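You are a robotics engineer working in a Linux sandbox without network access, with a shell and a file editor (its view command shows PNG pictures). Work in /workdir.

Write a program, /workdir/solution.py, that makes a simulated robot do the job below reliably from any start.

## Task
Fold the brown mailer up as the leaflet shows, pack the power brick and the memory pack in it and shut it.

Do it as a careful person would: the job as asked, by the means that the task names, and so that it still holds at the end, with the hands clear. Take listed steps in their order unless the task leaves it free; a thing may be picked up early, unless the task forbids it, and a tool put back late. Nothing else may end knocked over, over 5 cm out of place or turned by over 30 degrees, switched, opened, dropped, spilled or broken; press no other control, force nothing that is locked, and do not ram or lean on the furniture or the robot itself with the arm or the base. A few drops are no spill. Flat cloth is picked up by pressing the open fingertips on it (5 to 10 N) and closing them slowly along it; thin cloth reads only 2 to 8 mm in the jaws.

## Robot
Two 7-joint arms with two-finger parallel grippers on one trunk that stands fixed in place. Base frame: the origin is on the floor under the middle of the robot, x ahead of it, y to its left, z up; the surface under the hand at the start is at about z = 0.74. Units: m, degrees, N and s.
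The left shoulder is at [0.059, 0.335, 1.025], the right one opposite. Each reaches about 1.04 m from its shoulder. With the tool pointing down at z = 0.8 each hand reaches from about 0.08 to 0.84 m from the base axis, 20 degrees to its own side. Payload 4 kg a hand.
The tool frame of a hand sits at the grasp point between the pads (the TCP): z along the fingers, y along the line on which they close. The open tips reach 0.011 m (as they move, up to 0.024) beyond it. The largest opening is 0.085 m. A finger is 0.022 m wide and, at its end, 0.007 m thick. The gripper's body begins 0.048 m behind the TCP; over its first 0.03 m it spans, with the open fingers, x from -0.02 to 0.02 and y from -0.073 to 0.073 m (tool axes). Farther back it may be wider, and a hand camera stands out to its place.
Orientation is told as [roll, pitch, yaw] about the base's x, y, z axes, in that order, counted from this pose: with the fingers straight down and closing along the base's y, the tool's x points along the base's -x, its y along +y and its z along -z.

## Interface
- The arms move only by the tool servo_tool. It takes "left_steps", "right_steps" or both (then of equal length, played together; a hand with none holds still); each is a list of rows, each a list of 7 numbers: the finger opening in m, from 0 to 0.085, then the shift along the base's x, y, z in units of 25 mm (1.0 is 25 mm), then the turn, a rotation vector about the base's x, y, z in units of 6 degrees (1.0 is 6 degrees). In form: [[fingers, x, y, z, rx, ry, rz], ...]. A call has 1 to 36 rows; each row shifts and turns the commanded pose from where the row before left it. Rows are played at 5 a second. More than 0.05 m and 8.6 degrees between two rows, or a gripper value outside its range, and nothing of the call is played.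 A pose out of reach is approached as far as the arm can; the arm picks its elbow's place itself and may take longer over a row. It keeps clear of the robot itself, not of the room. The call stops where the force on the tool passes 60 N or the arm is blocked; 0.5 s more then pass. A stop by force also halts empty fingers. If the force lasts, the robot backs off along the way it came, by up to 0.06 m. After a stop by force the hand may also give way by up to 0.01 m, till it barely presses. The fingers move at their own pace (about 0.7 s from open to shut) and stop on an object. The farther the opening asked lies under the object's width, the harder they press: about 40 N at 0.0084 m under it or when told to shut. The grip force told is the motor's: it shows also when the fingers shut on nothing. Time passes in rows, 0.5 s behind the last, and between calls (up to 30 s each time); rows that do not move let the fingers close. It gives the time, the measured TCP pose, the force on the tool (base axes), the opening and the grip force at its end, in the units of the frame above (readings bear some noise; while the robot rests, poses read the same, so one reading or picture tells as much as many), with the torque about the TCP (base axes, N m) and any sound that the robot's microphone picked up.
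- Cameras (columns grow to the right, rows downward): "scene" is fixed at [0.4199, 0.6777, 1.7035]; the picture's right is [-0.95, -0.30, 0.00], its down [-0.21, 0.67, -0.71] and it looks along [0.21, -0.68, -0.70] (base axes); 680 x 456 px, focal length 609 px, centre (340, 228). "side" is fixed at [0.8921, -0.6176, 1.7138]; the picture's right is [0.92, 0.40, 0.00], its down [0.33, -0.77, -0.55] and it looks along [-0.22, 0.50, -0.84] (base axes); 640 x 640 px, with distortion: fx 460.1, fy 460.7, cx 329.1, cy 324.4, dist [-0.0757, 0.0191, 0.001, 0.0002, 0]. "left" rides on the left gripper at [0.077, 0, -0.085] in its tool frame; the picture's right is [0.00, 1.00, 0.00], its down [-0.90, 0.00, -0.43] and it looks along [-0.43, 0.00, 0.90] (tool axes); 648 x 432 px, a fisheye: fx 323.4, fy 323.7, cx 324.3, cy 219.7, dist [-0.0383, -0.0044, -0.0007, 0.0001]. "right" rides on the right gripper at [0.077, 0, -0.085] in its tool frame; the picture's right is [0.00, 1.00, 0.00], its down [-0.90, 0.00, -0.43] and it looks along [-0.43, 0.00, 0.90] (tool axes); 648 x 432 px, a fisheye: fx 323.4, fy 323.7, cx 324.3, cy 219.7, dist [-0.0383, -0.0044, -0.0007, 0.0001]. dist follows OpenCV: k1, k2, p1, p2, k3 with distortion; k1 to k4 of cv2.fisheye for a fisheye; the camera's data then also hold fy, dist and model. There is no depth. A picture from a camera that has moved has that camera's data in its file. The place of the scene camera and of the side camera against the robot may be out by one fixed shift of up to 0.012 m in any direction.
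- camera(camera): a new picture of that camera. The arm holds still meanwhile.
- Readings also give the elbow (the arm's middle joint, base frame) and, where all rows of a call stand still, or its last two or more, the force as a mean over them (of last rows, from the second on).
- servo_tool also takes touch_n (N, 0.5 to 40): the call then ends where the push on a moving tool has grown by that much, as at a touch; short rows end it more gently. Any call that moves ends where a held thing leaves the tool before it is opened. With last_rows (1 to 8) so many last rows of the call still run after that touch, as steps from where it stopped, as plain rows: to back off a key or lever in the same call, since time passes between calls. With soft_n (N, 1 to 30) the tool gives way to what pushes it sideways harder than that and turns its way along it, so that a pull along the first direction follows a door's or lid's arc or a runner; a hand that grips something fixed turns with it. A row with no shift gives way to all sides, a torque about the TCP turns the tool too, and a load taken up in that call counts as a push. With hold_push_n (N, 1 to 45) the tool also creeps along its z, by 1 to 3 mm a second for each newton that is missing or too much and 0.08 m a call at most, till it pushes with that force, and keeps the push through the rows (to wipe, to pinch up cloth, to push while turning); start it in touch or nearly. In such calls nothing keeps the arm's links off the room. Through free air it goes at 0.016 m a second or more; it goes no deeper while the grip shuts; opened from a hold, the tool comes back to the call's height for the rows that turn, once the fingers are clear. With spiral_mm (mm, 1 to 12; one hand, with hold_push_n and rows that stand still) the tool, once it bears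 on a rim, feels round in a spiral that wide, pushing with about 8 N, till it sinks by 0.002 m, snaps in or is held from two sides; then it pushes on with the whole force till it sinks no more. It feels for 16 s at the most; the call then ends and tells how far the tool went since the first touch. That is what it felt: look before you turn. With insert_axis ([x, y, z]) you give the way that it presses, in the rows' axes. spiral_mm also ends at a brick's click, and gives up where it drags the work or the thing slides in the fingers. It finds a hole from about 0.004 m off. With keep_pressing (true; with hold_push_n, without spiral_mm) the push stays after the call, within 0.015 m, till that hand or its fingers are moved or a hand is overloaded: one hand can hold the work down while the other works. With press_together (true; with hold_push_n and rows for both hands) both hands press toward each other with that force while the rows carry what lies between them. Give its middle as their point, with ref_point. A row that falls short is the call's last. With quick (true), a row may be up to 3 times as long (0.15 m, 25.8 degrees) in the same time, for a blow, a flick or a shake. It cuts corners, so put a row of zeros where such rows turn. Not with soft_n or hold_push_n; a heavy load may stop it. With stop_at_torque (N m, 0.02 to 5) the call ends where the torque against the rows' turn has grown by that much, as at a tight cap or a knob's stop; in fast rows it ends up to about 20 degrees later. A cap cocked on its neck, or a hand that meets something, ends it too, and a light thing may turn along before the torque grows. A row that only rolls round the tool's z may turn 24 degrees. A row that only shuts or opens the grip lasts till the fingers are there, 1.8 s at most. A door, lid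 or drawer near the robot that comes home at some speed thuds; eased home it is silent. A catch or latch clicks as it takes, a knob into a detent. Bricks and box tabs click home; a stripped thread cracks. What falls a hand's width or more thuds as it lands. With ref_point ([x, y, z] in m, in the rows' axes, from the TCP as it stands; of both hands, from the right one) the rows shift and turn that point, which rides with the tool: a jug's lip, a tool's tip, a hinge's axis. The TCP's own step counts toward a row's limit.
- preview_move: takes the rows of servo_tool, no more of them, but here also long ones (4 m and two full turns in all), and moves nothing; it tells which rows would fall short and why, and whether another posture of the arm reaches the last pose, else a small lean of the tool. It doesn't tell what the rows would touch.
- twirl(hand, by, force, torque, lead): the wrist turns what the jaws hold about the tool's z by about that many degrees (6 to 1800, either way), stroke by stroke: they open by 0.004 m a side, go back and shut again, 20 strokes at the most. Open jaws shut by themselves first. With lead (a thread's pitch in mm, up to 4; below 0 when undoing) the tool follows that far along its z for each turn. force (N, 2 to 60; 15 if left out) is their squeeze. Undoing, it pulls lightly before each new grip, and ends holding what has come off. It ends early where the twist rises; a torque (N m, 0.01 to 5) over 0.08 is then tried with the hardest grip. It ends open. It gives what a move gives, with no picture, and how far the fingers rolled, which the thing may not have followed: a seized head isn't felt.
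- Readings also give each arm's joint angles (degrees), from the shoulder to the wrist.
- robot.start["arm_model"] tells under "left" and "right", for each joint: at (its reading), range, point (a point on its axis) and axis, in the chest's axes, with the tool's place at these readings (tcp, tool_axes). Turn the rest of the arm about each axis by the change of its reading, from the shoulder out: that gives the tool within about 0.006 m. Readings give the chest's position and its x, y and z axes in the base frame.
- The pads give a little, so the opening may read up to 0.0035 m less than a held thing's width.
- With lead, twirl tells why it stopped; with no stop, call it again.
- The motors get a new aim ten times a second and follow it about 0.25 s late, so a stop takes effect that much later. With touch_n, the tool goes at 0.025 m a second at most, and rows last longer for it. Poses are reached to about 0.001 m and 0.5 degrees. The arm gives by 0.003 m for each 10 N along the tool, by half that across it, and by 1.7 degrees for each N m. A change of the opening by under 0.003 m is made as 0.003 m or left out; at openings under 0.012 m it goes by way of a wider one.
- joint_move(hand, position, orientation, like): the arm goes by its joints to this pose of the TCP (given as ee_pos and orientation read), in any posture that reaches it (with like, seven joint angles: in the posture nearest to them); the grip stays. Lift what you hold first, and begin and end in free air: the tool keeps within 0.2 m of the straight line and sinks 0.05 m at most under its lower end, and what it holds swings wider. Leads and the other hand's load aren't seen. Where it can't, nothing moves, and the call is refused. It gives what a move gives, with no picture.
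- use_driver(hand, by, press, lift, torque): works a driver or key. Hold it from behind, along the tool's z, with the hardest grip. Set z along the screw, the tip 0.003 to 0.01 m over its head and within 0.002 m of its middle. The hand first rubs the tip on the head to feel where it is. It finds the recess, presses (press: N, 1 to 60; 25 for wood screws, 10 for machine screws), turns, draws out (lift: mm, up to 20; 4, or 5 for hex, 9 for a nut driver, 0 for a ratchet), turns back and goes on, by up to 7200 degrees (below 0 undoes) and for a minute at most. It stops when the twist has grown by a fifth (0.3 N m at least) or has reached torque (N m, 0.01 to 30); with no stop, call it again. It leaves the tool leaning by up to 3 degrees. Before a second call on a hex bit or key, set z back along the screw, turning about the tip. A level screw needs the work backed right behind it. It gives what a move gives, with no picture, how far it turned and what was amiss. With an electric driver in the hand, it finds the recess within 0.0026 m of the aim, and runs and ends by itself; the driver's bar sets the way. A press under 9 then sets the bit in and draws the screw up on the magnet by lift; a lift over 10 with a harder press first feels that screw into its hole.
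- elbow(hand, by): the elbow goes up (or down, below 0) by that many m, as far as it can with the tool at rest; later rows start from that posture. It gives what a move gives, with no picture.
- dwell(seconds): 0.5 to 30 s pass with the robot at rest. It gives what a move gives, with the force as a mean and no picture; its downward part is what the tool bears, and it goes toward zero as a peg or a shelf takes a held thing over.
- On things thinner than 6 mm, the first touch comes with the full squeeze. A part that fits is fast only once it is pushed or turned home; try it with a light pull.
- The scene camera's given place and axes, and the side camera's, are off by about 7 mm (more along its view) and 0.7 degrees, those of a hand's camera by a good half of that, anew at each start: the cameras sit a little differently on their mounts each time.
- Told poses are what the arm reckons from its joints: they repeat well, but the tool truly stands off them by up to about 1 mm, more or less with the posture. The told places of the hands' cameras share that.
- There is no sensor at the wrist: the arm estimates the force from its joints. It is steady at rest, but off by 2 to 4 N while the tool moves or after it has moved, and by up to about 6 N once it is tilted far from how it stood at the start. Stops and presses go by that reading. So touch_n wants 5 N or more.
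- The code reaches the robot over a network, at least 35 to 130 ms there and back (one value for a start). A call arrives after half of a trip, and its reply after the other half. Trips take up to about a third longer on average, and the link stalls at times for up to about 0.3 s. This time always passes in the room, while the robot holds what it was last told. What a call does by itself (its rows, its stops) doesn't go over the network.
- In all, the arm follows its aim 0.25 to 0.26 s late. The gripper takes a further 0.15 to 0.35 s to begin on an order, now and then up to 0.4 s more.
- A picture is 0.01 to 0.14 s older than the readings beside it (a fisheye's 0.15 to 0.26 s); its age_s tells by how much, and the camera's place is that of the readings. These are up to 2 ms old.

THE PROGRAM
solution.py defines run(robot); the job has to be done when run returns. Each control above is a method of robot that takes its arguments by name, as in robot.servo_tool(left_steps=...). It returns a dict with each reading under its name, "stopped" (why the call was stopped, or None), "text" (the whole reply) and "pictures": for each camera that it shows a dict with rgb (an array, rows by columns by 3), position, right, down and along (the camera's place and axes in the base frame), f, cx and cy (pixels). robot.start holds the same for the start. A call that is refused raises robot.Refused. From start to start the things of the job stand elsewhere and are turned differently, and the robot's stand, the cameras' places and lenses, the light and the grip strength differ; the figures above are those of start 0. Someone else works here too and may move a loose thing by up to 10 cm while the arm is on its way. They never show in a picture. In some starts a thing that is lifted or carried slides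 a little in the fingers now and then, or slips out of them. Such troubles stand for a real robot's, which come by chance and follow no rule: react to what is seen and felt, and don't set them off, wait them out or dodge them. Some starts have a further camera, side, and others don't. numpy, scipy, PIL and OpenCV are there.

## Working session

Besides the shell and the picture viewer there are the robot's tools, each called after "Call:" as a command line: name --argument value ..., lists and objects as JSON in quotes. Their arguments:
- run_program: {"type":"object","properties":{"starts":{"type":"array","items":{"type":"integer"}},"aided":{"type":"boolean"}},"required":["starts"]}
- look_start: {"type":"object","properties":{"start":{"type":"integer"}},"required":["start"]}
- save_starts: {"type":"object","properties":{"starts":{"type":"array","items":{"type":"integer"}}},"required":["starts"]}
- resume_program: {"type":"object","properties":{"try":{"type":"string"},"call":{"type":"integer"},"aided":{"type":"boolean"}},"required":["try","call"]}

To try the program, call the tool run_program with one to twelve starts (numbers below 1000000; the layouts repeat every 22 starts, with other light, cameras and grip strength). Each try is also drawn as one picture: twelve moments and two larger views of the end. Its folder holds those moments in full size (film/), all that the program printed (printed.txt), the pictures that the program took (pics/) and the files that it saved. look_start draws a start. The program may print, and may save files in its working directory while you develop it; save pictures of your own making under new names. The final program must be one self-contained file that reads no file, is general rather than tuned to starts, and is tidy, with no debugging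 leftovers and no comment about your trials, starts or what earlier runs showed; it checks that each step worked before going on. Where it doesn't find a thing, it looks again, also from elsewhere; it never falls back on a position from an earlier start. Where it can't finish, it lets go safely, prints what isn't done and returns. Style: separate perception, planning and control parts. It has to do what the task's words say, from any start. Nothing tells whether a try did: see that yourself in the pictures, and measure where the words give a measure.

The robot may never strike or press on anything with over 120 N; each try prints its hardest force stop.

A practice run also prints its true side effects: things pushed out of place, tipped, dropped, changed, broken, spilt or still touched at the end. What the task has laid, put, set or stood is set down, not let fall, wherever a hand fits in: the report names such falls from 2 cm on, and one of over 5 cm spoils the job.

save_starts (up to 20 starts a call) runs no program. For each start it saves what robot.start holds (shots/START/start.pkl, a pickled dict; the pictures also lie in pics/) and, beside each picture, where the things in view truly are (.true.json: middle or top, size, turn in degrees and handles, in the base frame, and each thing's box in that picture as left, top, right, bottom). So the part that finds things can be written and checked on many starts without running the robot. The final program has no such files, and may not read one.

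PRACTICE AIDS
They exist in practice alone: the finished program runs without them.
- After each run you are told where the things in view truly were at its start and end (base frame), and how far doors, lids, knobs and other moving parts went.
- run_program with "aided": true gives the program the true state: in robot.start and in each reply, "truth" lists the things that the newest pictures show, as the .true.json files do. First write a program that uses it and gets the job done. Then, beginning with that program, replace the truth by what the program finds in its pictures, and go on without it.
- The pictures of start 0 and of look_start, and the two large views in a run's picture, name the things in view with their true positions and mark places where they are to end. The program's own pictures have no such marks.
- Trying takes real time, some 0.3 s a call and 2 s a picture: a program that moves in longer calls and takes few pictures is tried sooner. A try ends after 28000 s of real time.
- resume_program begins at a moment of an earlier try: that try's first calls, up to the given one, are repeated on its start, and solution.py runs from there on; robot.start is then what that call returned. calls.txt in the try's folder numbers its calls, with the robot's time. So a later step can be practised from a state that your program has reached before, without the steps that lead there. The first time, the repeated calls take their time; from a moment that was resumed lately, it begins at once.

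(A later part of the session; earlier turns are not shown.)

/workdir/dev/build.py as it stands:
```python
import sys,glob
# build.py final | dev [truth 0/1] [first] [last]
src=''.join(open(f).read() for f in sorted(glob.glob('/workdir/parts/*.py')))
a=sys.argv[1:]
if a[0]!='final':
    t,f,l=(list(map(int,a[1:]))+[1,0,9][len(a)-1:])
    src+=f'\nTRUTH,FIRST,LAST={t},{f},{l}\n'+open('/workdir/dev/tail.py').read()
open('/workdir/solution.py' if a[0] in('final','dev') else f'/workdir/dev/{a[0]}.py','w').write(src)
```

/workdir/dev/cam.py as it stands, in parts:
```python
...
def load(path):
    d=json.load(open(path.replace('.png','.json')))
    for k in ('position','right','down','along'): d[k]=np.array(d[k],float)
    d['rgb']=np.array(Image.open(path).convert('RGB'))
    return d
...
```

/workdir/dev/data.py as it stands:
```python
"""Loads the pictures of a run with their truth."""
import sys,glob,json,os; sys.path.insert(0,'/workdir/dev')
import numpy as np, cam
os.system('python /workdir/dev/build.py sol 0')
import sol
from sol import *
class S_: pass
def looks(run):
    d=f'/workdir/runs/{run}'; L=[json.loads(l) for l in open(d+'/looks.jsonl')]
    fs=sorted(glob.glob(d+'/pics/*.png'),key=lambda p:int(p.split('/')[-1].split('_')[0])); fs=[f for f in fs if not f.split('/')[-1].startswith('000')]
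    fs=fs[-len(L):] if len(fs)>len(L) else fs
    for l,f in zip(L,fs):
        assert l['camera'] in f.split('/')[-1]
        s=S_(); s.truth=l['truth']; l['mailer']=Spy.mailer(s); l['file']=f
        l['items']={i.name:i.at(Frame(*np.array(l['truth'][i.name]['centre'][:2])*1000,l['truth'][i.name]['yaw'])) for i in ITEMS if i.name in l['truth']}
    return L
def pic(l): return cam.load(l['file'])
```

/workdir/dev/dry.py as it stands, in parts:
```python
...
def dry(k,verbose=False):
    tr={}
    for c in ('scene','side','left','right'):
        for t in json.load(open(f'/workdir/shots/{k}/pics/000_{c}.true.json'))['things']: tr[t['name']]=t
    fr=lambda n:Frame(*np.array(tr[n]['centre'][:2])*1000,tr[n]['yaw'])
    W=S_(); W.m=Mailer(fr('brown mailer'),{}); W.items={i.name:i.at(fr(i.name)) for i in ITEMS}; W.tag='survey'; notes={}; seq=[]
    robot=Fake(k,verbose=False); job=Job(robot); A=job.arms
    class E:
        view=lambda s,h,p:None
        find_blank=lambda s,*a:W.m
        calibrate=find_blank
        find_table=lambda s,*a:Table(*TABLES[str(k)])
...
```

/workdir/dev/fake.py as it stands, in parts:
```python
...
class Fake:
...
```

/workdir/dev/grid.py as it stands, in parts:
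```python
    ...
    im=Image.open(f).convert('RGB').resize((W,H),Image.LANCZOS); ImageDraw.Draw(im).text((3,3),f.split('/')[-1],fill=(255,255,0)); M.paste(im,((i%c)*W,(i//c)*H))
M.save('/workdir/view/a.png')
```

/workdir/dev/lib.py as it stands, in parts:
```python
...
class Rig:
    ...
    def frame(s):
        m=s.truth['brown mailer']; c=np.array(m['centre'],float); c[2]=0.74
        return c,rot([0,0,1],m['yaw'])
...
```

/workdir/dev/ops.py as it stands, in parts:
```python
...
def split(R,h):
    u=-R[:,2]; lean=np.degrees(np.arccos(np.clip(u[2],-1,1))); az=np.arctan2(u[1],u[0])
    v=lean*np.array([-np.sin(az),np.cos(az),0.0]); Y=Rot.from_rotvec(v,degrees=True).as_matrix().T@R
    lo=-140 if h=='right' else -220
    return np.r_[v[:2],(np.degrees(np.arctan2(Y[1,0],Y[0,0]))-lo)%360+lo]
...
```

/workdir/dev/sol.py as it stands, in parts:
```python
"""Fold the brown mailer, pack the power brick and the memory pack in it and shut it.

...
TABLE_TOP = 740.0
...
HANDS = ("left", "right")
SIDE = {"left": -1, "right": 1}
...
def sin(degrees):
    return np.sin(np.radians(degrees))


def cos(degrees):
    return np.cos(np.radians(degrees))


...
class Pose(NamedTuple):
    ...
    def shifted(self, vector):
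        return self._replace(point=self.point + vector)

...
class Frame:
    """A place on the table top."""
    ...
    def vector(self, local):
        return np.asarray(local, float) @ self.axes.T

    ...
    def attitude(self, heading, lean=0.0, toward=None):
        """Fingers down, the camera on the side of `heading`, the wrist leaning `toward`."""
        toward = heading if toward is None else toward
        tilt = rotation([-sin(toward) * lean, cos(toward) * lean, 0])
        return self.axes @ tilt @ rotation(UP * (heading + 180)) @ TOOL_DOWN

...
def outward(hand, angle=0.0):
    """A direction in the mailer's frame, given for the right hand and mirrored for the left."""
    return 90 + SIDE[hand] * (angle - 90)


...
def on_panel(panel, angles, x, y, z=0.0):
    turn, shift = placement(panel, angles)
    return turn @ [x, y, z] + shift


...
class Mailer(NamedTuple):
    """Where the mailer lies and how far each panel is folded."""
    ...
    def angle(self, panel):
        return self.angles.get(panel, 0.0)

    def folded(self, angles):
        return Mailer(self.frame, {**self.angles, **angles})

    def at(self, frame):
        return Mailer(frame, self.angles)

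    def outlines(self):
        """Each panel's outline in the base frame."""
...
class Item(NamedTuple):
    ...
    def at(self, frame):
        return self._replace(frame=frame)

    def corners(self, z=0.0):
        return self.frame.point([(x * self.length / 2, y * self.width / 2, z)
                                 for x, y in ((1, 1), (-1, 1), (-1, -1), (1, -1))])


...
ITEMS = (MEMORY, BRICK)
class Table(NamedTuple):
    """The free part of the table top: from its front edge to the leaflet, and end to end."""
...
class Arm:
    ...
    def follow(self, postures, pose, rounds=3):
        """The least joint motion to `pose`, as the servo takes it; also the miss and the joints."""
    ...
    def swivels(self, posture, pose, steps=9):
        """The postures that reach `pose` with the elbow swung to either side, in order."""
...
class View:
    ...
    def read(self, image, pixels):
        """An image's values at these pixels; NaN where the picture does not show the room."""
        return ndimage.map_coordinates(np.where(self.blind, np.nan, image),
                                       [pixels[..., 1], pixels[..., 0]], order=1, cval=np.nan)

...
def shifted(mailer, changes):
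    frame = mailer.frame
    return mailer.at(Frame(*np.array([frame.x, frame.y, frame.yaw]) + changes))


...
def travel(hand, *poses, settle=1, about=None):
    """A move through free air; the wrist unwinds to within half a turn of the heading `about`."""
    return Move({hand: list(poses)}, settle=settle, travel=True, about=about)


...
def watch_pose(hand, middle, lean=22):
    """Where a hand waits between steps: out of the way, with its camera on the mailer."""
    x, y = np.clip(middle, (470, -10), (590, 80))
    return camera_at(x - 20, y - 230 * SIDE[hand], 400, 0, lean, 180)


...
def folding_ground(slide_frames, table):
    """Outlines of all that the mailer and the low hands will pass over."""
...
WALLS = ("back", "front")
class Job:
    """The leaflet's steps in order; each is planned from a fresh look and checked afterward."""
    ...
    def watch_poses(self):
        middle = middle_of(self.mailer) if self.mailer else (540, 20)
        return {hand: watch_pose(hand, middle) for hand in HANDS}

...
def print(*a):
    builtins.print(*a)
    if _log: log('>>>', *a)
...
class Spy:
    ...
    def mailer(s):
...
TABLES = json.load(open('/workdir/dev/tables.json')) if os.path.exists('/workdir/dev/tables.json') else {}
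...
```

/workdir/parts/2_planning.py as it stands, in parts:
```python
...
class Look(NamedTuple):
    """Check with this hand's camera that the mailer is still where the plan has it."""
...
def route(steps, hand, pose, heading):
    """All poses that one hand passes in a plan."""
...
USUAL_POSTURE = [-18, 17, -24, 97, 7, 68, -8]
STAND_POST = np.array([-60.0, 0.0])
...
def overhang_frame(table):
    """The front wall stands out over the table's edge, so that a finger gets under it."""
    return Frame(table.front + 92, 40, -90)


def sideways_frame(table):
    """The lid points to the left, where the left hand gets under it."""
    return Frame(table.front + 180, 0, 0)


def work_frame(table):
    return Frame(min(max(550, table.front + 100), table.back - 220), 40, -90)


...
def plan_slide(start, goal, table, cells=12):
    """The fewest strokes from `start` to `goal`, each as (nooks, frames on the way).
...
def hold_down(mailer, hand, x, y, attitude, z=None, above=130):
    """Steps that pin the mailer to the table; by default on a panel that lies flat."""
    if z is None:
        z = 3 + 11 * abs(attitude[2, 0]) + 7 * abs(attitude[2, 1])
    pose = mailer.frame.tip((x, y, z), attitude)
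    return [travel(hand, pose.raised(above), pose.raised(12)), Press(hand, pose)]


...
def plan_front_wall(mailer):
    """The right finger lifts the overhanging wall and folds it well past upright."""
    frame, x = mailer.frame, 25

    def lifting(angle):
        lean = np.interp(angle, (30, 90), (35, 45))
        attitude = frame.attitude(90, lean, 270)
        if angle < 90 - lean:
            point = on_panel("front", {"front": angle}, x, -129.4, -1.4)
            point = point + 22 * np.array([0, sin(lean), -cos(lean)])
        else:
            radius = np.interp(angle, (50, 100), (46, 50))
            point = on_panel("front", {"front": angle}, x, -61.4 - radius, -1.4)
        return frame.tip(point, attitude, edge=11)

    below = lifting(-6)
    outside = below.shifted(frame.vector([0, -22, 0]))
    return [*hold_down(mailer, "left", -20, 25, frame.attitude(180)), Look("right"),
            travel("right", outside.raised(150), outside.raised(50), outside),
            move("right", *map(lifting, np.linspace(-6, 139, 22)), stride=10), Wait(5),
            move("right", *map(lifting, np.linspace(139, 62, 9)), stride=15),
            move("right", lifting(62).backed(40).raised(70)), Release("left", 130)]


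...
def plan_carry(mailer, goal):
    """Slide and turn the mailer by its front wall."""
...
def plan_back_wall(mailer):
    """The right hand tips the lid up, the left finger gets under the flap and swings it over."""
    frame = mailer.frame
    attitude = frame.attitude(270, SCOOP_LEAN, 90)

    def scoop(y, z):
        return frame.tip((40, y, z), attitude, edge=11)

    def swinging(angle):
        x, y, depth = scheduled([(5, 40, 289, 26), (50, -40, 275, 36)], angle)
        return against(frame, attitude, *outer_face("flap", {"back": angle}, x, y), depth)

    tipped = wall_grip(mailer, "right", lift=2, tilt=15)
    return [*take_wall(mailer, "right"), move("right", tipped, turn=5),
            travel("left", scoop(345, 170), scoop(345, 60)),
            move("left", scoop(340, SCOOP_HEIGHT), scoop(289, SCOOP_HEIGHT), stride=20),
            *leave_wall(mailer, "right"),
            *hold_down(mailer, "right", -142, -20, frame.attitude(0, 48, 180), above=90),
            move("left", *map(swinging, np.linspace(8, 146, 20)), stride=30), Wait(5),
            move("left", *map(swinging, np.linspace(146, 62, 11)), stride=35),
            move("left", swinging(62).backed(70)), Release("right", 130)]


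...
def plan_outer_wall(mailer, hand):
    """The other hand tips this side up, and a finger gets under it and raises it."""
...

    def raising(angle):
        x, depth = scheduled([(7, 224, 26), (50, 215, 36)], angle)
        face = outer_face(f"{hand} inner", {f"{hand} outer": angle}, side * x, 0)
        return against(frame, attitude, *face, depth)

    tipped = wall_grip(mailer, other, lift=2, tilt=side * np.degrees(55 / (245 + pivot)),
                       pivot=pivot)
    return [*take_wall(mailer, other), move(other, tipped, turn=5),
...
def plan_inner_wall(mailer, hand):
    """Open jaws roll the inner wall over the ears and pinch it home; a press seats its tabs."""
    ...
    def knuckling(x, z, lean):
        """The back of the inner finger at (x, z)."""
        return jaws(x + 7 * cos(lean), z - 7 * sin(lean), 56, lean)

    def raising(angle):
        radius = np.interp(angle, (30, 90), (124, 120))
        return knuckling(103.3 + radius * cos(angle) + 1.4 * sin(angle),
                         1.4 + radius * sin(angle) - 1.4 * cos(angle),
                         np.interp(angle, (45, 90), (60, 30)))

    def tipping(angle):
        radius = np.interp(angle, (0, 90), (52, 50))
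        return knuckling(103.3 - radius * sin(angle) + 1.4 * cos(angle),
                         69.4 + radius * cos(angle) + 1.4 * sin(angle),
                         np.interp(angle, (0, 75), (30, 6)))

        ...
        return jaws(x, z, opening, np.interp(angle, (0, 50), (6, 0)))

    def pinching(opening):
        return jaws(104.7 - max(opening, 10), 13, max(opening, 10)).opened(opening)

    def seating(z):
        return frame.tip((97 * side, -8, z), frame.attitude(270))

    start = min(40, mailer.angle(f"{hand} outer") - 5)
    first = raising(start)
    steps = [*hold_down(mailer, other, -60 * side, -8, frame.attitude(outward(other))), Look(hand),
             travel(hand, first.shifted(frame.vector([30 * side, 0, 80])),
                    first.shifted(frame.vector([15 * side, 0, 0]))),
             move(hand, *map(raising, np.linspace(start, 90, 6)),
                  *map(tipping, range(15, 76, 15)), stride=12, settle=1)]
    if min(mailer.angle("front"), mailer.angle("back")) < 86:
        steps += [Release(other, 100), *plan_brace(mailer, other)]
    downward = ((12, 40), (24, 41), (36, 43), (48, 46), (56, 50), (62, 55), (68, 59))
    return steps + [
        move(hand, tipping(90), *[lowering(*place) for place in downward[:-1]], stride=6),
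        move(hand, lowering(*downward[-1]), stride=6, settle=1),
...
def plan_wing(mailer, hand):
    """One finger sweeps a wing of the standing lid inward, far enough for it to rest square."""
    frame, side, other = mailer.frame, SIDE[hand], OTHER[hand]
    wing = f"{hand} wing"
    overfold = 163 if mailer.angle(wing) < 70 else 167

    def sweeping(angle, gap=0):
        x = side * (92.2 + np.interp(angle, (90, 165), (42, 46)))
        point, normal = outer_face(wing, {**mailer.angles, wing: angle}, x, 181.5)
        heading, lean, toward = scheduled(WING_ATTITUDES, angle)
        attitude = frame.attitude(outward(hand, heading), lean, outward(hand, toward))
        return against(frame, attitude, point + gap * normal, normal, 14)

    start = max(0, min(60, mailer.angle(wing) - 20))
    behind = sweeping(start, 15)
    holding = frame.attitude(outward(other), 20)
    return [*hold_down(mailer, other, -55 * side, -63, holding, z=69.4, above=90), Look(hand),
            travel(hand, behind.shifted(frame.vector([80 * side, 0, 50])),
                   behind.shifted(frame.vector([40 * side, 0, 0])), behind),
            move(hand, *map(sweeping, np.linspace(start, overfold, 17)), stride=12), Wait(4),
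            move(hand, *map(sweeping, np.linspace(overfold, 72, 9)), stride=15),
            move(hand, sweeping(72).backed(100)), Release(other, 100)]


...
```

```bash
cd /workdir; python - <<'E'
s=open('parts/2_planning.py').read()
s=s.replace('''hold_down(mailer, "left", -20, 25, frame.attitude(180)), Look("right"),''','''hold_down(mailer, "left", -20, 30, frame.attitude(180, 15)), Look("right"),''')
s=s.replace('''hold_down(mailer, other, -60 * side, -8, frame.attitude(outward(other))), Look(hand),
             travel''','''hold_down(mailer, other, -58 * side, -8, frame.attitude(outward(other), 7)),
             Look(hand),
             travel''')
s=s.replace("holding = frame.attitude(outward(other), 20)","holding = frame.attitude(outward(other), 20, outward(other, -25))")
open('parts/2_planning.py','w').write(s)
E
cat > dev/margins.py <<'E'
import sys; sys.path.insert(0,'/workdir/dev')
from data import *
from builtins import print
from fake import Fake
np.set_printoptions(linewidth=200,suppress=True)
def terms(arm,hand,postures,poses,table):
    T=[];Q=[]
    for pose in poses:
        postures, miss, joints = arm.follow(postures, pose)
        elbow, wrist = joints[:, 3], joints[:, 5]
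        links = np.concatenate([np.linspace(joints[:, 1], elbow, 5), np.linspace(elbow, wrist, 5)])
        T.append([100 - 40 * miss,4 * np.minimum(postures - arm.limits[:, 0], arm.limits[:, 1] - postures).min(1),45 + 1.5 * np.abs(postures[:, 5]),links[:, :, 1].min(0) - table.right - 55,700 - elbow[:, 1],-SIDE[hand] * elbow[:, 1] - 70,elbow[:, 2] - TABLE_TOP - 200,np.linalg.norm(links[:, :, :2] - STAND_POST, axis=2).min(0) - 90]); Q.append(postures)
    return np.array(T),np.array(Q)
def show(k,steps,m,hands=HANDS):
    job=Job(Fake(k,verbose=False)); job.table=Table(*TABLES[str(k)]); job.mailer=m
    for h in hands:
        w=job.watch_poses()[h]; arm=job.arms.models[h]; P=route(steps,h,w,0); q=arm.swivels(USUAL_POSTURE,w); T,Q=terms(arm,h,q,P,job.table)
        M=T.min(0).min(0)
        for i in np.argsort(-M)[:3]:
            r,t=np.unravel_index(T[:,:,i].argmin(),T.shape[:2]); print(k,h,i,round(M[i]),'miss lim q6 wall ely elin elz post'.split()[t],f'row {r}/{len(P)}',np.round(q[i]),np.round(Q[r,i]))
if __name__=='__main__':
  for k in (0,4):
    t=Table(*TABLES[str(k)]); F=work_frame(t); A={'front':78,'back':72,'left outer':45,'right outer':45,**{f'{h} {w} ear':86 for h in HANDS for w in WALLS}}
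    m=Mailer(F,A); show(k,plan_inner_wall(m,'right'),m); m=m.folded({'front':90,'back':90}); show(k,plan_inner_wall(m,'left'),m)
E
python dev/margins.py
```

```text
0 left 8 100 miss row 31/32 [ -1.  10. -12. 103.   8.  46. -15.] [  27.   31.    9.   85.   -2.   58. -109.]
0 left 9 100 miss row 31/32 [-12.  11. -25. 102.  13.  47. -19.] [  20.   31.   -2.   84.    5.   58. -115.]
0 left 7 100 miss row 31/32 [ 10.   9.   1. 103.   5.  46. -12.] [  35.   31.   21.   85.  -10.   58. -103.]
0 right 9 23 wall row 26/69 [  0.  14. -26.  99.  20.  50. -35.] [-54.  89. -88.  89.  34.  59. 162.]
0 right 10 -7 elz row 29/69 [ -9.  16. -39.  98.  26.  51. -40.] [-52. 104. -93.  89.  50.  61. 157.]
0 right 11 -46 elz row 29/69 [-18.  19. -52.  98.  32.  54. -46.] [ -51.  109. -101.   89.   58.   67.  152.]
0 left 10 3 ely row 25/69 [-24.   9. -39. 106.  15.  46. -22.] [-59.  88. -89.  84.  32.  68. 160.]
0 left 11 -17 elz row 30/69 [-35.  11. -52. 106.  20.  47. -27.] [-57. 105. -96.  84.  50.  70. 162.]
0 left 12 -53 elz row 30/69 [-43.  15. -64. 106.  27.  49. -33.] [ -56.  110. -104.   84.   57.   76.  158.]
0 right 9 100 miss row 17/18 [ -1.  11. -28. 103.  20.  49. -37.] [  23.   42.  -11.   72.    2.   63. -122.]
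0 right 10 100 miss row 17/18 [-11.  13. -41. 102.  24.  50. -41.] [  18.   43.  -21.   72.    9.   64. -127.]
0 right 8 100 miss row 17/18 [ 10.  10. -15. 103.  15.  48. -33.] [  28.   41.   -1.   72.   -6.   63. -116.]
4 left 8 100 miss row 31/32 [ -1.   9. -13. 104.   8.  46. -16.] [  28.   29.    8.   87.   -1.   56. -110.]
4 left 7 100 miss row 31/32 [ 10.   8.   1. 104.   5.  46. -12.] [  35.   30.   20.   87.   -9.   57. -104.]
4 left 9 100 miss row 31/32 [-12.  10. -26. 104.  12.  46. -19.] [  20.   29.   -3.   87.    6.   57. -116.]
4 right 15 -148 wall row 18/69 [-31.  43. -94.  99.  64.  78. -72.] [ -46.   94. -118.  101.   71.   80.   67.]
4 right 16 -159 elz row 29/69 [ -29.   51. -103.   99.   71.   89.  -76.] [ -43.  126. -129.   93.   79.   89.  141.]
4 right 14 -160 wall row 19/69 [-31.  35. -85.  99.  56.  69. -66.] [ -48.   93. -113.  100.   67.   75.   78.]
4 left 10 -2 ely row 26/69 [-26.   7. -40. 108.  13.  46. -21.] [-61.  89. -88.  85.  31.  68. 169.]
4 left 11 -12 elz row 30/69 [-36.   9. -53. 108.  17.  47. -25.] [-58. 104. -94.  87.  49.  68. 162.]
4 left 12 -53 elz row 30/69 [-45.  12. -65. 108.  24.  48. -30.] [ -57.  110. -103.   87.   57.   74.  157.]
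4 right 9 100 miss row 17/18 [ -2.   9. -29. 105.  19.  49. -37.] [  22.   40.  -13.   75.    2.   62. -123.]
4 right 10 100 miss row 17/18 [-12.  11. -42. 104.  23.  50. -41.] [  18.   42.  -22.   75.   10.   62. -128.]
4 right 8 100 miss row 17/18 [ 10.   8. -16. 105.  16.  48. -34.] [  28.   40.   -2.   75.   -5.   62. -117.]
```

```bash
cd /workdir; cat > /tmp/t1.py <<'E'
import sys; sys.path.insert(0,'/workdir/dev')
from margins import *
from builtins import print
job=Job(Fake(4,verbose=False)); table=Table(*TABLES['4']); arm=job.arms.models['right']
for yaw,y in ((-90,40),(-90,120),(-105,60),(-115,60)):
  F=Frame(550,y,yaw)
  for tip,lean,head in (((200,-8,60),60,270),((200,-8,60),60,300),((200,-8,60),60,320),((160,-8,90),45,290),((135,-8,105),30,270),((135,-8,105),30,280),((80,-8,60),0,270)):
    p=F.tip(tip,F.attitude(head,lean,0),56); w=watch_pose('right',(600,40))
    P=route([travel('right',p)],'right',w,0); q=arm.swivels(USUAL_POSTURE,w)[9:10]
    for x in P: q=arm.follow(q,x)[0]
    Q=arm.swivels(q[0],p,14); T,Q=terms(arm,'right',Q,[p],table); M=T[0].min(0); i=M.argmax()
    print(yaw,y,tip,lean,head,round(M[i]),np.round(T[0,:,i]),np.round(Q[0,i]))
E
python /tmp/t1.py
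```

```text
-90 40 (200, -8, 60) 60 270 -120 [ 100.   34.  156. -120. 1313.  543. -104.  263.] [ -46.  117. -114.   94.   71.   74.  141.]
-90 40 (200, -8, 60) 60 300 -122 [ 100.   17.  156. -122. 1314.  544. -102.  263.] [ -47.  117. -113.   94.   71.   74.  171.]
-90 40 (200, -8, 60) 60 320 47 [100.  54. 200.  47. 942. 172. 242. 266.] [ 14.  67.  46.  97. -88. 104. -59.]
-90 40 (160, -8, 90) 45 290 -70 [ 100.   66.  172.  -70. 1262.  492.  -51.  264.] [ -33.  110. -122.   98.   83.   84.  140.]
-90 40 (135, -8, 105) 30 270 40 [ 100.   70.  105.   40. 1153.  383.  356.  265.] [-21.  50. -51.  95.  12.  40. 157.]
-90 40 (135, -8, 105) 30 280 34 [ 100.   38.  105.   34. 1158.  388.  352.  265.] [-22.  51. -52.  95.  14.  40. 165.]
-90 40 (80, -8, 60) 0 270 100 [ 100.  130.  172.  149. 1043.  273.  213.  266.] [ -0.  73. -80.  77.  71.  85. 105.]
-90 120 (200, -8, 60) 60 270 -101 [ 100.   36.  145.  -84. 1277.  507. -101.  264.] [ -39.  117. -112.   97.   77.   66.  133.]
-90 120 (200, -8, 60) 60 300 -96 [ 100.   44.  139.  -96. 1288.  518.  -82.  264.] [ -40.  114. -107.   97.   74.   63.  164.]
-90 120 (200, -8, 60) 60 320 100 [ 100.  165.  159.  127. 1000.  230.  306.  266.] [  6.  58.  16.  99. -81.  76. -64.]
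-90 120 (160, -8, 90) 45 290 -23 [  54.    0.   92.  -23. 1215.  445.  260.  265.] [-28.  66. -64.  97.  21.  31. 175.]
-90 120 (135, -8, 105) 30 270 97 [ 100.  104.  102.   97. 1095.  325.  352.  266.] [-10.  51. -49.  91.  13.  38. 149.]
-90 120 (135, -8, 105) 30 280 72 [ 100.   72.  102.   93. 1099.  329.  348.  266.] [-11.  52. -50.  91.  16.  38. 157.]
-90 120 (80, -8, 60) 0 270 100 [100. 170. 157. 157. 942. 172. 269. 266.] [ 15.  65. -57.  65.  52.  75. 113.]
-105 60 (200, -8, 60) 60 270 -154 [ 100.   32.  130. -154. 1346.  576. -107.  262.] [ -56.  118. -103.  120.   91.   56.  109.]
-105 60 (200, -8, 60) 60 300 -144 [ 100.    9.  141. -129. 1321.  551. -144.  263.] [ -53.  124. -109.  120.   94.   64.  139.]
-105 60 (200, -8, 60) 60 320 -153 [ 100.   31.  130. -153. 1345.  575. -109.  262.] [ -55.  118. -103.  120.   91.   57.  159.]
-105 60 (160, -8, 90) 45 290 -45 [  39.    0.   58.  -45. 1237.  467.  324.  264.] [-35.  56. -58. 118.  10.   9. 175.]
-105 60 (135, -8, 105) 30 270 78 [ 100.  119.   78.   87. 1105.  335.  407.  266.] [-15.  41. -43. 109.   3.  22. 145.]
-105 60 (135, -8, 105) 30 280 78 [ 100.   89.   78.   83. 1109.  339.  404.  265.] [-15.  41. -44. 109.   6.  22. 153.]
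-105 60 (80, -8, 60) 0 270 100 [ 100.  138.  169.  157. 1021.  251.  225.  266.] [  3.  71. -78.  78.  69.  82.  87.]
-115 60 (200, -8, 60) 60 270 34 [ 100.   34.  130.   63. 1129.  359.  331.  265.] [-16.  54.  -8. 137.  68. -57. 104.]
-115 60 (200, -8, 60) 60 300 34 [ 100.   34.  125.   44. 1148.  378.  328.  265.] [-19.  55. -12. 136.  67. -54. 136.]
-115 60 (200, -8, 60) 60 320 34 [ 100.   34.  130.   61. 1131.  361.  331.  265.] [-16.  54.  -9. 137.  68. -57. 154.]
-115 60 (160, -8, 90) 45 290 60 [ 100.   60.   77.   82. 1110.  340.  408.  265.] [-16.  40. -31. 130.  62. -21. 106.]
-115 60 (135, -8, 105) 30 270 69 [ 100.  114.   69.   76. 1116.  346.  405.  265.] [-17.  41. -52. 116.  44.  16.  93.]
-115 60 (135, -8, 105) 30 280 70 [ 100.  114.   70.   72. 1121.  351.  402.  265.] [-17.  42. -54. 116.  47.  17. 100.]
-115 60 (80, -8, 60) 0 270 100 [100. 223. 137. 157. 960. 190. 337. 266.] [ 13.  54. -43.  80.  39.  61.  91.]
```

```bash
cd /workdir; python - <<'E'
s=open('parts/2_planning.py').read()
old=s[s.index("    def raising(angle):\n        radius = np.interp(angle, (30, 90), (124, 120))"):s.index("    def tipping(angle):")]
new='''    def raising(angle):
        """While the wall lies flatter than the finger, its free edge bears on the finger."""
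        slope = max(angle, 68)
        return knuckling(103.3 + 142 * cos(angle) - 20 * cos(slope) + 1.4 * sin(angle),
                         1.4 + 142 * sin(angle) - 20 * sin(slope) - 1.4 * cos(angle), 22)

'''
s=s.replace(old,new).replace("np.interp(angle, (0, 75), (30, 6)))","np.interp(angle, (0, 75), (22, 6)))")
s=s.replace("""first.shifted(frame.vector([30 * side, 0, 80])),
                    first.shifted(frame.vector([15 * side, 0, 0]))),""","""first.shifted(frame.vector([30 * side, 0, 80])),
                    first.shifted(frame.vector([15 * side, 0, 5]))),""")
s=s.replace("start = min(40, mailer.angle(f\"{hand} outer\") - 5)","start = min(60, mailer.angle(f\"{hand} outer\") - 5)")
s=s.replace("return Frame(min(max(550, table.front + 100), table.back - 220), 40, -90)","return Frame(min(max(550, table.front + 100), table.back - 220),\n                 max(40, table.right + 620), -90)")
open('parts/2_planning.py','w').write(s)
E
python dev/margins.py; (python dev/dry.py 1 2 3 4 5 > /tmp/d1.txt &  python dev/dry.py 6 7 8 9 10 > /tmp/d2.txt; wait); cat /tmp/d1.txt /tmp/d2.txt
```

```text
0 left 8 100 miss row 31/32 [ -1.  10. -12. 103.   8.  46. -15.] [  27.   31.    9.   85.   -2.   58. -109.]
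0 left 9 100 miss row 31/32 [-12.  11. -25. 102.  13.  47. -19.] [  20.   31.   -2.   84.    5.   58. -115.]
0 left 7 100 miss row 31/32 [ 10.   9.   1. 103.   5.  46. -12.] [  35.   31.   21.   85.  -10.   58. -103.]
0 right 12 100 miss row 66/67 [-24.  24. -64.  98.  40.  58. -52.] [ -2.  68. -84.  72.  67.  92. 111.]
0 right 11 100 miss row 66/67 [-18.  19. -52.  98.  32.  54. -46.] [ -1.  64. -77.  72.  61.  87. 113.]
0 right 10 100 miss row 66/67 [ -9.  16. -39.  98.  26.  51. -40.] [  0.  59. -68.  72.  54.  82. 117.]
0 left 10 85 ely row 27/67 [-24.   9. -39. 106.  15.  46. -22.] [-46.  68. -74.  92.  49.  62. 147.]
0 left 11 67 ely row 27/67 [-35.  11. -52. 106.  20.  47. -27.] [-47.  75. -84.  92.  58.  69. 141.]
0 left 9 65 lim row 25/67 [-13.   7. -26. 106.  11.  46. -18.] [-46.  55. -68.  87.  31.  64. 159.]
0 right 9 100 miss row 17/18 [ -1.  11. -28. 103.  20.  49. -37.] [  23.   42.  -11.   72.    2.   63. -122.]
0 right 10 100 miss row 17/18 [-11.  13. -41. 102.  24.  50. -41.] [  18.   43.  -21.   72.    9.   64. -127.]
0 right 8 100 miss row 17/18 [ 10.  10. -15. 103.  15.  48. -33.] [  28.   41.   -1.   72.   -6.   63. -116.]
4 left 6 100 miss row 31/32 [ 17.   8.  14. 105.  -1.  45.  -2.] [ 40.  30.  33.  90. -17.  57. -94.]
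4 left 11 100 miss row 31/32 [-38.  13. -51. 104.  19.  47. -21.] [   5.   30.  -21.   89.   16.   57. -121.]
4 left 12 100 miss row 31/32 [-45.  17. -63. 104.  27.  49. -27.] [   1.   31.  -28.   89.   21.   58. -125.]
4 right 6 20 lim row 25/67 [ 36.  13.  12.  99.   8.  49. -29.] [-23.  40. -39.  93.   2.  51. 170.]
4 right 7 14 wall row 25/67 [ 26.  13.  -1.  99.  13.  49. -33.] [-29.  45. -52.  93.  15.  52. 159.]
4 right 8 -25 wall row 25/67 [ 15.  14. -14.  98.  18.  50. -37.] [-34.  51. -65.  92.  29.  56. 148.]
4 left 10 75 ely row 27/67 [-31.   6. -39. 109.   9.  45. -12.] [-49.  65. -71.  93.  44.  60. 153.]
4 left 11 52 ely row 27/67 [-42.   8. -52. 109.  13.  45. -16.] [-51.  73. -81.  93.  55.  67. 146.]
4 left 16 45 ely row 21/67 [-58.  36. -99. 108.  54.  67. -55.] [ -50.   81. -112.   93.   69.   95.  102.]
4 right 9 100 miss row 17/18 [  4.  11. -30. 102.  22.  51. -44.] [  25.   43.  -13.   71.    3.   64. -126.]
4 right 10 100 miss row 17/18 [ -6.  13. -43. 102.  27.  52. -48.] [  21.   44.  -22.   70.   11.   64. -131.]
4 right 11 100 miss row 17/18 [-15.  17. -56. 102.  33.  55. -53.] [  17.   46.  -31.   70.   18.   65. -136.]
1 775s Jl | Jr | parking brick→734,370 | stroke | front_wall(10) | Jr | Jr | Jr | Jr | Jr | Jl | Jr | Jl | Jr | Jl | Jr | Jr
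     ('plan_front_wall ', 'hands') 24 knuck-1/link-1 row0/9 [-26  30  29] [ 25 -49  45]
     ('plan_ears right', 'hands') 30 bbox/cam row0/12 [-62  -5  29] [72 27 49]
     ('plan_ears left', 'right', 'card') 8 link1 right front ear row15/16
     ('plan_ears left', 'hands') 31 cam/bbox row0/12 [-72  27  49] [62 -5 29]
     ('plan_inner_wall left', 'right', 'card') 6 knuck-1 flap row12/16
     ('after plan_inner_wall left', 'right', 'card') 6 knuck-1 flap row0/18
2 779s Jl | Jr | parking memory→704,-297 | stroke | Jr | Jr | Jr | Jr | Jr | outer_wall right(18) | Jr | Jl | Jr | Jr | Jl | Jr | Jr
     ('plan_front_wall ', 'hands') 24 knuck-1/link-1 row0/9 [-26  30  29] [ 25 -49  45]
     ('plan_ears right', 'hands') 30 bbox/cam row0/12 [-62  -5  29] [72 27 49]
     ('plan_ears left', 'right', 'card') 8 link1 right front ear row15/16
     ('plan_ears left', 'hands') 31 cam/bbox row0/12 [-72  27  49] [62 -5 29]
     ('plan_inner_wall left', 'right', 'card') 6 knuck-1 flap row12/16
     ('after plan_inner_wall left', 'right', 'card') 6 knuck-1 flap row0/18
3 766s Jl | Jr | parking brick→734,368 | stroke | front_wall(10) | Jr | Jr | Jl | Jr | Jr | Jr | Jr | Jr | Jr
     ('plan_front_wall ', 'hands') 24 knuck-1/link-1 row0/9 [-26  30  29] [ 25 -49  45]
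     ('plan_ears right', 'hands') 30 bbox/cam row0/12 [-62  -5  29] [72 27 49]
     ('plan_ears left', 'right', 'card') 8 link1 right front ear row15/16
     ('plan_ears left', 'hands') 31 cam/bbox row0/12 [-72  27  49] [62 -5 29]
     ('plan_inner_wall left', 'right', 'card') 6 knuck-1 flap row12/16
     ('after plan_inner_wall left', 'right', 'card') 6 knuck-1 flap row0/18
4 780s Jl | Jr | parking memory→704,-287 | stroke | front_wall(-43) | Jr | carry(28) | Jr | back_wall(2) | Jr | Jr | ears right(33) | Jr | outer_wall right(0) | Jl | Jr | Jr | inner_wall right(21) | Jr | Jl | Jr | Jr
     ('plan_front_wall ', 'hands') 24 knuck-1/link-1 row0/9 [-26  30  29] [ 25 -49  45]
     ('plan_ears right', 'hands') 30 bbox/cam row0/12 [-62  -5  29] [72 27 49]
     ('plan_ears left', 'right', 'card') 8 link1 right front ear row15/16
     ('plan_ears left', 'hands') 31 cam/bbox row0/12 [-72  27  49] [62 -5 29]
     ('plan_inner_wall left', 'right', 'card') 6 knuck-1 flap row12/16
     ('after plan_inner_wall left', 'right', 'card') 6 knuck-1 flap row0/18
5 787s Jl | Jr | parking memory→695,-448 | parking brick→785,372 | stroke | Jr | Jr | Jr | Jr | Jr | Jr | Jl | Jr | Jl | Jr | Jr
     ('plan_front_wall ', 'hands') 24 knuck-1/link-1 row0/9 [-26  30  29] [ 25 -49  45]
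     ('plan_ears right', 'hands') 30 bbox/cam row0/12 [-62  -5  29] [72 27 49]
     ('plan_ears left', 'right', 'card') 8 link1 right front ear row15/16
     ('plan_ears left', 'hands') 31 cam/bbox row0/12 [-72  27  49] [62 -5 29]
     ('plan_inner_wall left', 'right', 'card') 6 knuck-1 flap row12/16
     ('after plan_inner_wall left', 'right', 'card') 6 knuck-1 flap row0/18
6 806s Jl | Jr | parking memory→704,-348 | parking brick | Jl→714,352 | stroke | front_wall(-42) | Jr | carry(27) | Jr | back_wall(3) | Jr | Jr | Jr | Jl | outer_wall right(18) | Jr | Jl | Jr | Jr | Jl | Jr | Jr
     ('plan_front_wall ', 'hands') 24 knuck-1/link-1 row0/9 [-26  30  29] [ 25 -49  45]
     ('plan_ears right', 'hands') 30 bbox/cam row0/12 [-62  -5  29] [72 27 49]
     ('plan_ears left', 'right', 'card') 8 link1 right front ear row15/16
     ('plan_ears left', 'left', 'power brick') 11 
     ('plan_ears left', 'hands') 31 cam/bbox row0/12 [-72  27  49] [62 -5 29]
     ('plan_inner_wall left', 'right', 'card') 6 knuck-1 flap row12/16
     ('after plan_inner_wall left', 'right', 'card') 6 knuck-1 flap row0/18
7 61s Jl | Jr | TROUBLE there is no room to lay the power brick aside
8 777s Jl | Jr | stroke | front_wall(10) | Jr | Jr | Jr | Jr | Jr | outer_wall right(17) | Jr | Jl | Jr | Jr | Jl | drawing_near brick | Jl | Jr | Jr
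     ('plan_front_wall ', 'hands') 24 knuck-1/link-1 row0/9 [-26  30  29] [ 25 -49  45]
     ('plan_ears right', 'right', 'memory pack') 10 
     ('plan_ears right', 'hands') 30 bbox/cam row0/12 [-62  -5  29] [72 27 49]
     ('plan_ears left', 'right', 'card') 8 link1 right front ear row15/16
     ('plan_ears left', 'hands') 31 cam/bbox row0/12 [-72  27  49] [62 -5 29]
     ('plan_inner_wall left', 'right', 'card') 6 knuck-1 flap row12/16
     ('after plan_inner_wall left', 'right', 'card') 6 knuck-1 flap row0/18
9 783s Jl | Jr | parking memory→705,-278 | parking brick→715,352 | stroke | front_wall(-42) | Jr | carry(28) | Jr | back_wall(4) | Jr | Jr | Jr | Jl | Jr | Jl | Jr | Jr
     ('plan_front_wall ', 'hands') 24 knuck-1/link-1 row0/9 [-26  30  29] [ 25 -49  45]
     ('plan_ears right', 'right', 'memory pack') 15 
     ('plan_ears right', 'hands') 30 bbox/cam row0/12 [-62  -5  29] [72 27 49]
     ('plan_ears left', 'right', 'card') 8 link1 right front ear row15/16
     ('plan_ears left', 'left', 'power brick') 11 
     ('plan_ears left', 'hands') 31 cam/bbox row0/12 [-72  27  49] [62 -5 29]
     ('plan_inner_wall left', 'right', 'card') 6 knuck-1 flap row12/16
     ('after plan_inner_wall left', 'right', 'card') 6 knuck-1 flap row0/18
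10 62s Jl | Jr | TROUBLE the blank is out of reach
```

```bash
cd /workdir; sed -i 's/hold_down(mailer, "left", -20, 30, frame.attitude(180, 15))/hold_down(mailer, "left", -26, 30, frame.attitude(180, 15))/; s/frame, x = mailer.frame, 25/frame, x = mailer.frame, 28/' parts/2_planning.py; cat > /tmp/t1.py <<'E'
import sys; sys.path.insert(0,'/workdir/dev')
from margins import *
from builtins import print
for k in (4,1):
    t=Table(*TABLES[str(k)]); F=work_frame(t); A={'front':78,'back':72,**{f'{h} {w} ear':86 for h in HANDS for w in WALLS}}
    print('front'); m=Mailer(overhang_frame(t),{}); show(k,plan_front_wall(m),m,['right'])
    print('carry'); m=m.folded({'front':78}); show(k,plan_carry(m,sideways_frame(t)),m,['right'])
    print('back'); m=m.at(sideways_frame(t)); show(k,plan_back_wall(m),m)
    print('outer'); m=Mailer(F,A); show(k,plan_outer_wall(m,'right'),m,['right'])
E
python /tmp/t1.py
```

```text
front
4 right 18 -43 elin row 13/48 [ -29.   53. -115.  111.   68.   97.  -91.] [  52.   69.  -55.  125.   97.   85. -173.]
4 right 17 -47 elin row 13/48 [ -34.   44. -109.  111.   63.   85.  -85.] [  55.   65.  -49.  125.   95.   78. -173.]
4 right 16 -50 elin row 13/48 [ -38.   36. -103.  111.   57.   75.  -79.] [  58.   62.  -44.  125.   94.   72. -174.]
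carry
4 right 6 22 elin row 19/46 [ 33.   4.   8. 109.  12.  47. -32.] [  66.   39.    8.  110.   12.   26. -160.]
4 right 7 19 lim row 18/46 [ 21.   4.  -5. 109.  13.  47. -33.] [  60.   39.    0.  110.   23.   27. -170.]
4 right 5 9 elin row 19/46 [ 45.   4.  21. 110.  10.  47. -30.] [  71.   39.   16.  111.   -0.   25. -149.]
back
4 left 7 92 q6 row 43/56 [  3.  -4.  -1. 117.   2.  45.  -5.] [  5.  46. -27. 110. -83.  32. 145.]
4 left 6 78 lim row 23/56 [ 16.  -4.  11. 118.   4.  45.  -7.] [-24.  63.   5.  89. -54.  73. 155.]
4 left 8 75 q6 row 43/56 [-10.  -4. -13. 117.   1.  45.  -4.] [ -4.  52. -42. 109. -73.  20. 139.]
4 right 17 2 elin row 27/29 [ -20.   54. -113.  109.   70.   99.  -96.] [  41.   75.  -62.  130.  104.  106. -170.]
4 right 16 -8 elin row 27/29 [ -25.   45. -106.  108.   65.   88.  -91.] [  45.   68.  -54.  131.  102.   96. -172.]
4 right 15 -16 elin row 27/29 [-28.  37. -99. 108.  59.  78. -84.] [  49.   63.  -47.  131.  101.   88. -174.]
outer
4 right 0 0 wall row 15/44 [ 82.  30.  84. 100. -34.  56.   9.] [ -2.  53.  27.  93. -68.  88. 151.]
4 right 1 0 wall row 15/44 [ 79.  24.  74. 100. -24.  52.   1.] [ -6.  52.  21.  93. -65.  84. 150.]
4 right 2 0 wall row 15/44 [ 73.  19.  63. 100. -15.  50.  -7.] [ -9.  51.  15.  92. -62.  81. 148.]
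front
1 right 18 11 elin row 13/48 [ -23.   63. -119.  105.   78.  108.  -87.] [  39.   79.  -66.  124.  104.   98. -163.]
1 right 17 1 elin row 13/48 [ -27.   55. -111.  105.   73.   96.  -84.] [  42.   72.  -59.  124.  102.   88. -165.]
1 right 16 -8 elin row 13/48 [ -31.   47. -103.  104.   67.   85.  -79.] [  45.   67.  -52.  124.  100.   80. -166.]
carry
1 right 8 40 elin row 18/46 [ 10.  11. -14. 102.  15.  48. -32.] [  54.   41.   -0.  105.   21.   29. -162.]
1 right 7 25 elin row 19/46 [ 21.  10.  -1. 102.  11.  48. -29.] [  60.   41.    8.  105.   10.   28. -153.]
1 right 9 19 lim row 18/46 [ -0.  12. -27. 101.  20.  49. -36.] [  49.   41.   -8.  104.   30.   31. -170.]
back
1 left 6 99 q6 row 43/56 [ 16.   2.  13. 111.   1.  44.  -3.] [  6.  49. -23. 100. -73.  36. 134.]
1 left 5 97 lim row 15/56 [ 29.   2.  26. 111.  -0.  44.  -2.] [-27.  54.   6.  70. -49.  93. 136.]
1 left 7 86 q6 row 43/56 [  4.   3.   0. 111.   2.  44.  -4.] [ -1.  52. -36. 100. -62.  27. 127.]
1 right 16 46 elin row 27/29 [ -22.   51. -105.  102.   71.   92.  -86.] [  34.   71.  -59.  128.  110.  100. -162.]
1 right 15 31 elin row 27/29 [-25.  43. -97. 102.  64.  82. -81.] [  38.   65.  -50.  129.  108.   90. -165.]
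1 right 17 25 lim row 25/29 [ -18.   59. -113.  102.   77.  104.  -89.] [  28.   70.  -77.  128.  103.  111. -152.]
outer
1 right 5 100 miss row 9/44 [ 43.  11.  26. 102.   3.  47. -20.] [ -8.  29.   4. 102. -45.  56.  93.]
1 right 6 100 miss row 9/44 [ 32.  11.  13. 101.   7.  47. -24.] [-16.  29.  -9. 102. -39.  52.  88.]
1 right 4 89 lim row 22/44 [ 53.  12.  39. 102.  -2.  47. -16.] [-16.  63.  -2.  92. -60.  63. 153.]
```

```bash
cd /workdir; python - <<'E'
s=open('parts/2_planning.py').read()
s=s.replace("attitude = frame.attitude(90, lean, 270)\n        if angle < 90 - lean:","attitude = frame.attitude(270, lean)\n        if angle < 90 - lean:")
s=s.replace("""            point = on_panel("front", {"front": angle}, x, -61.4 - radius, -1.4)
        return frame.tip(point, attitude, edge=11)""","""            point = on_panel("front", {"front": angle}, x, -61.4 - radius, -1.4)
        return frame.tip(point, attitude, edge=-11)""")
s=s.replace("frame.attitude(0, 48, 180), above=90)","frame.attitude(180, 48), above=90)")
s=s.replace("max(40, table.right + 620)","max(40, table.right + 660)")
open('parts/2_planning.py','w').write(s)
E
python /tmp/t1.py 2>&1 | grep -v left | head -24
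cat > dev/plot.py <<'E'
import sys; sys.path.insert(0,'/workdir/dev')
from data import *
from builtins import print
def world(k):
    tr={}
    for c in ('scene','side','left','right'):
        f=f'/workdir/shots/{k}/pics/000_{c}.true.json'
        if os.path.exists(f):
            for t in json.load(open(f))['things']: tr[t['name']]=t
    fr=lambda n:Frame(*np.array(tr[n]['centre'][:2])*1000,tr[n]['yaw'])
    return Mailer(fr('brown mailer'),{}),[i.at(fr(i.name)) for i in ITEMS],Table(*TABLES[str(k)])
def draw(k,s=0.33):
    m,items,t=world(k); im=np.full((int(950*s),int(1600*s),3),255,np.uint8)
    P=lambda p:np.int32([[(800-q[1])*s,(1150-q[0])*s] for q in p])
    cv2.fillPoly(im,[P([(t.front,t.right),(t.front,t.left),(t.front+720,t.left),(t.front+720,t.right)])],(200,225,240))
    try: st=plan_slide(m.frame,overhang_frame(t),t)
    except Trouble: st=[]
    for o in folding_ground([f for _,fs in st for f in fs],t): cv2.fillPoly(im,[P(o)],(190,190,190))
    for o in m.outlines().values(): cv2.polylines(im,[P(o)],True,(0,60,160))
    cv2.line(im,*map(tuple,P([(t.back,-200),(t.back,200)])),(255,0,0))
    for i in items: cv2.fillPoly(im,[P(i.corners())],(0,0,0) if i.colour=='black' else (160,160,0))
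    cv2.putText(im,f'{k} n={len(st)}',(5,15),0,0.5,(0,0,0)); return im
if __name__=='__main__':
    I=[draw(int(a)) for a in sys.argv[1:]]
    while len(I)%3: I.append(I[0]*0)
    cv2.imwrite('/workdir/view/a.png',np.vstack([np.hstack(I[i:i+3]) for i in range(0,len(I),3)]))
E
python dev/plot.py 0 1 2 3 4 5 6 7 8 9 10
```

```text
front
4 right 18 -28 elin row 30/65 [ -29.   53. -115.  111.   68.   97.  -91.] [ 45.  85. -73. 125. 102. 107.  10.]
4 right 17 -34 elin row 30/65 [ -34.   44. -109.  111.   63.   85.  -85.] [ 47.  79. -67. 125. 100.  99.   9.]
4 right 16 -38 elin row 30/65 [ -38.   36. -103.  111.   57.   75.  -79.] [ 49.  74. -62. 125.  98.  93.   8.]
carry
4 right 6 22 elin row 19/46 [ 33.   4.   8. 109.  12.  47. -32.] [  66.   39.    8.  110.   12.   26. -160.]
4 right 7 19 lim row 18/46 [ 21.   4.  -5. 109.  13.  47. -33.] [  60.   39.    0.  110.   23.   27. -170.]
4 right 5 9 elin row 19/46 [ 45.   4.  21. 110.  10.  47. -30.] [  71.   39.   16.  111.   -0.   25. -149.]
back
4 right 17 4 elin row 45/47 [ -20.   54. -113.  109.   70.   99.  -96.] [ 40.  76. -64. 130. 105. 108.  10.]
4 right 18 0 lim row 46/47 [ -14.   62. -120.  109.   75.  111. -100.] [ 33.  65. -86. 128.  90. 117.  24.]
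4 right 16 -3 elin row 45/47 [ -25.   45. -106.  108.   65.   88.  -91.] [ 43.  71. -59. 130. 103. 102.   9.]
outer
4 right 0 40 wall row 15/44 [ 82.  30.  84. 100. -34.  57.   9.] [  2.  52.  26.  95. -71.  85. 150.]
4 right 1 40 wall row 15/44 [ 79.  24.  74. 100. -24.  53.   0.] [ -2.  51.  20.  95. -68.  81. 149.]
4 right 2 40 wall row 15/44 [ 74.  20.  63. 100. -16.  50.  -8.] [ -6.  50.  13.  95. -65.  77. 147.]
front
1 right 17 17 elin row 30/65 [ -27.   55. -111.  105.   73.   96.  -84.] [ 37.  83. -71. 124. 106. 104.  19.]
1 right 16 10 elin row 30/65 [ -31.   47. -103.  104.   67.   85.  -79.] [ 39.  78. -66. 124. 104.  97.  17.]
1 right 15 4 elin row 30/65 [-34.  38. -96. 104.  60.  75. -74.] [ 41.  74. -61. 124. 103.  91.  16.]
carry
1 right 8 40 elin row 18/46 [ 10.  11. -14. 102.  15.  48. -32.] [  54.   41.   -0.  105.   21.   29. -162.]
1 right 7 25 elin row 19/46 [ 21.  10.  -1. 102.  11.  48. -29.] [  60.   41.    8.  105.   10.   28. -153.]
1 right 9 19 lim row 18/46 [ -0.  12. -27. 101.  20.  49. -36.] [  49.   41.   -8.  104.   30.   31. -170.]
```

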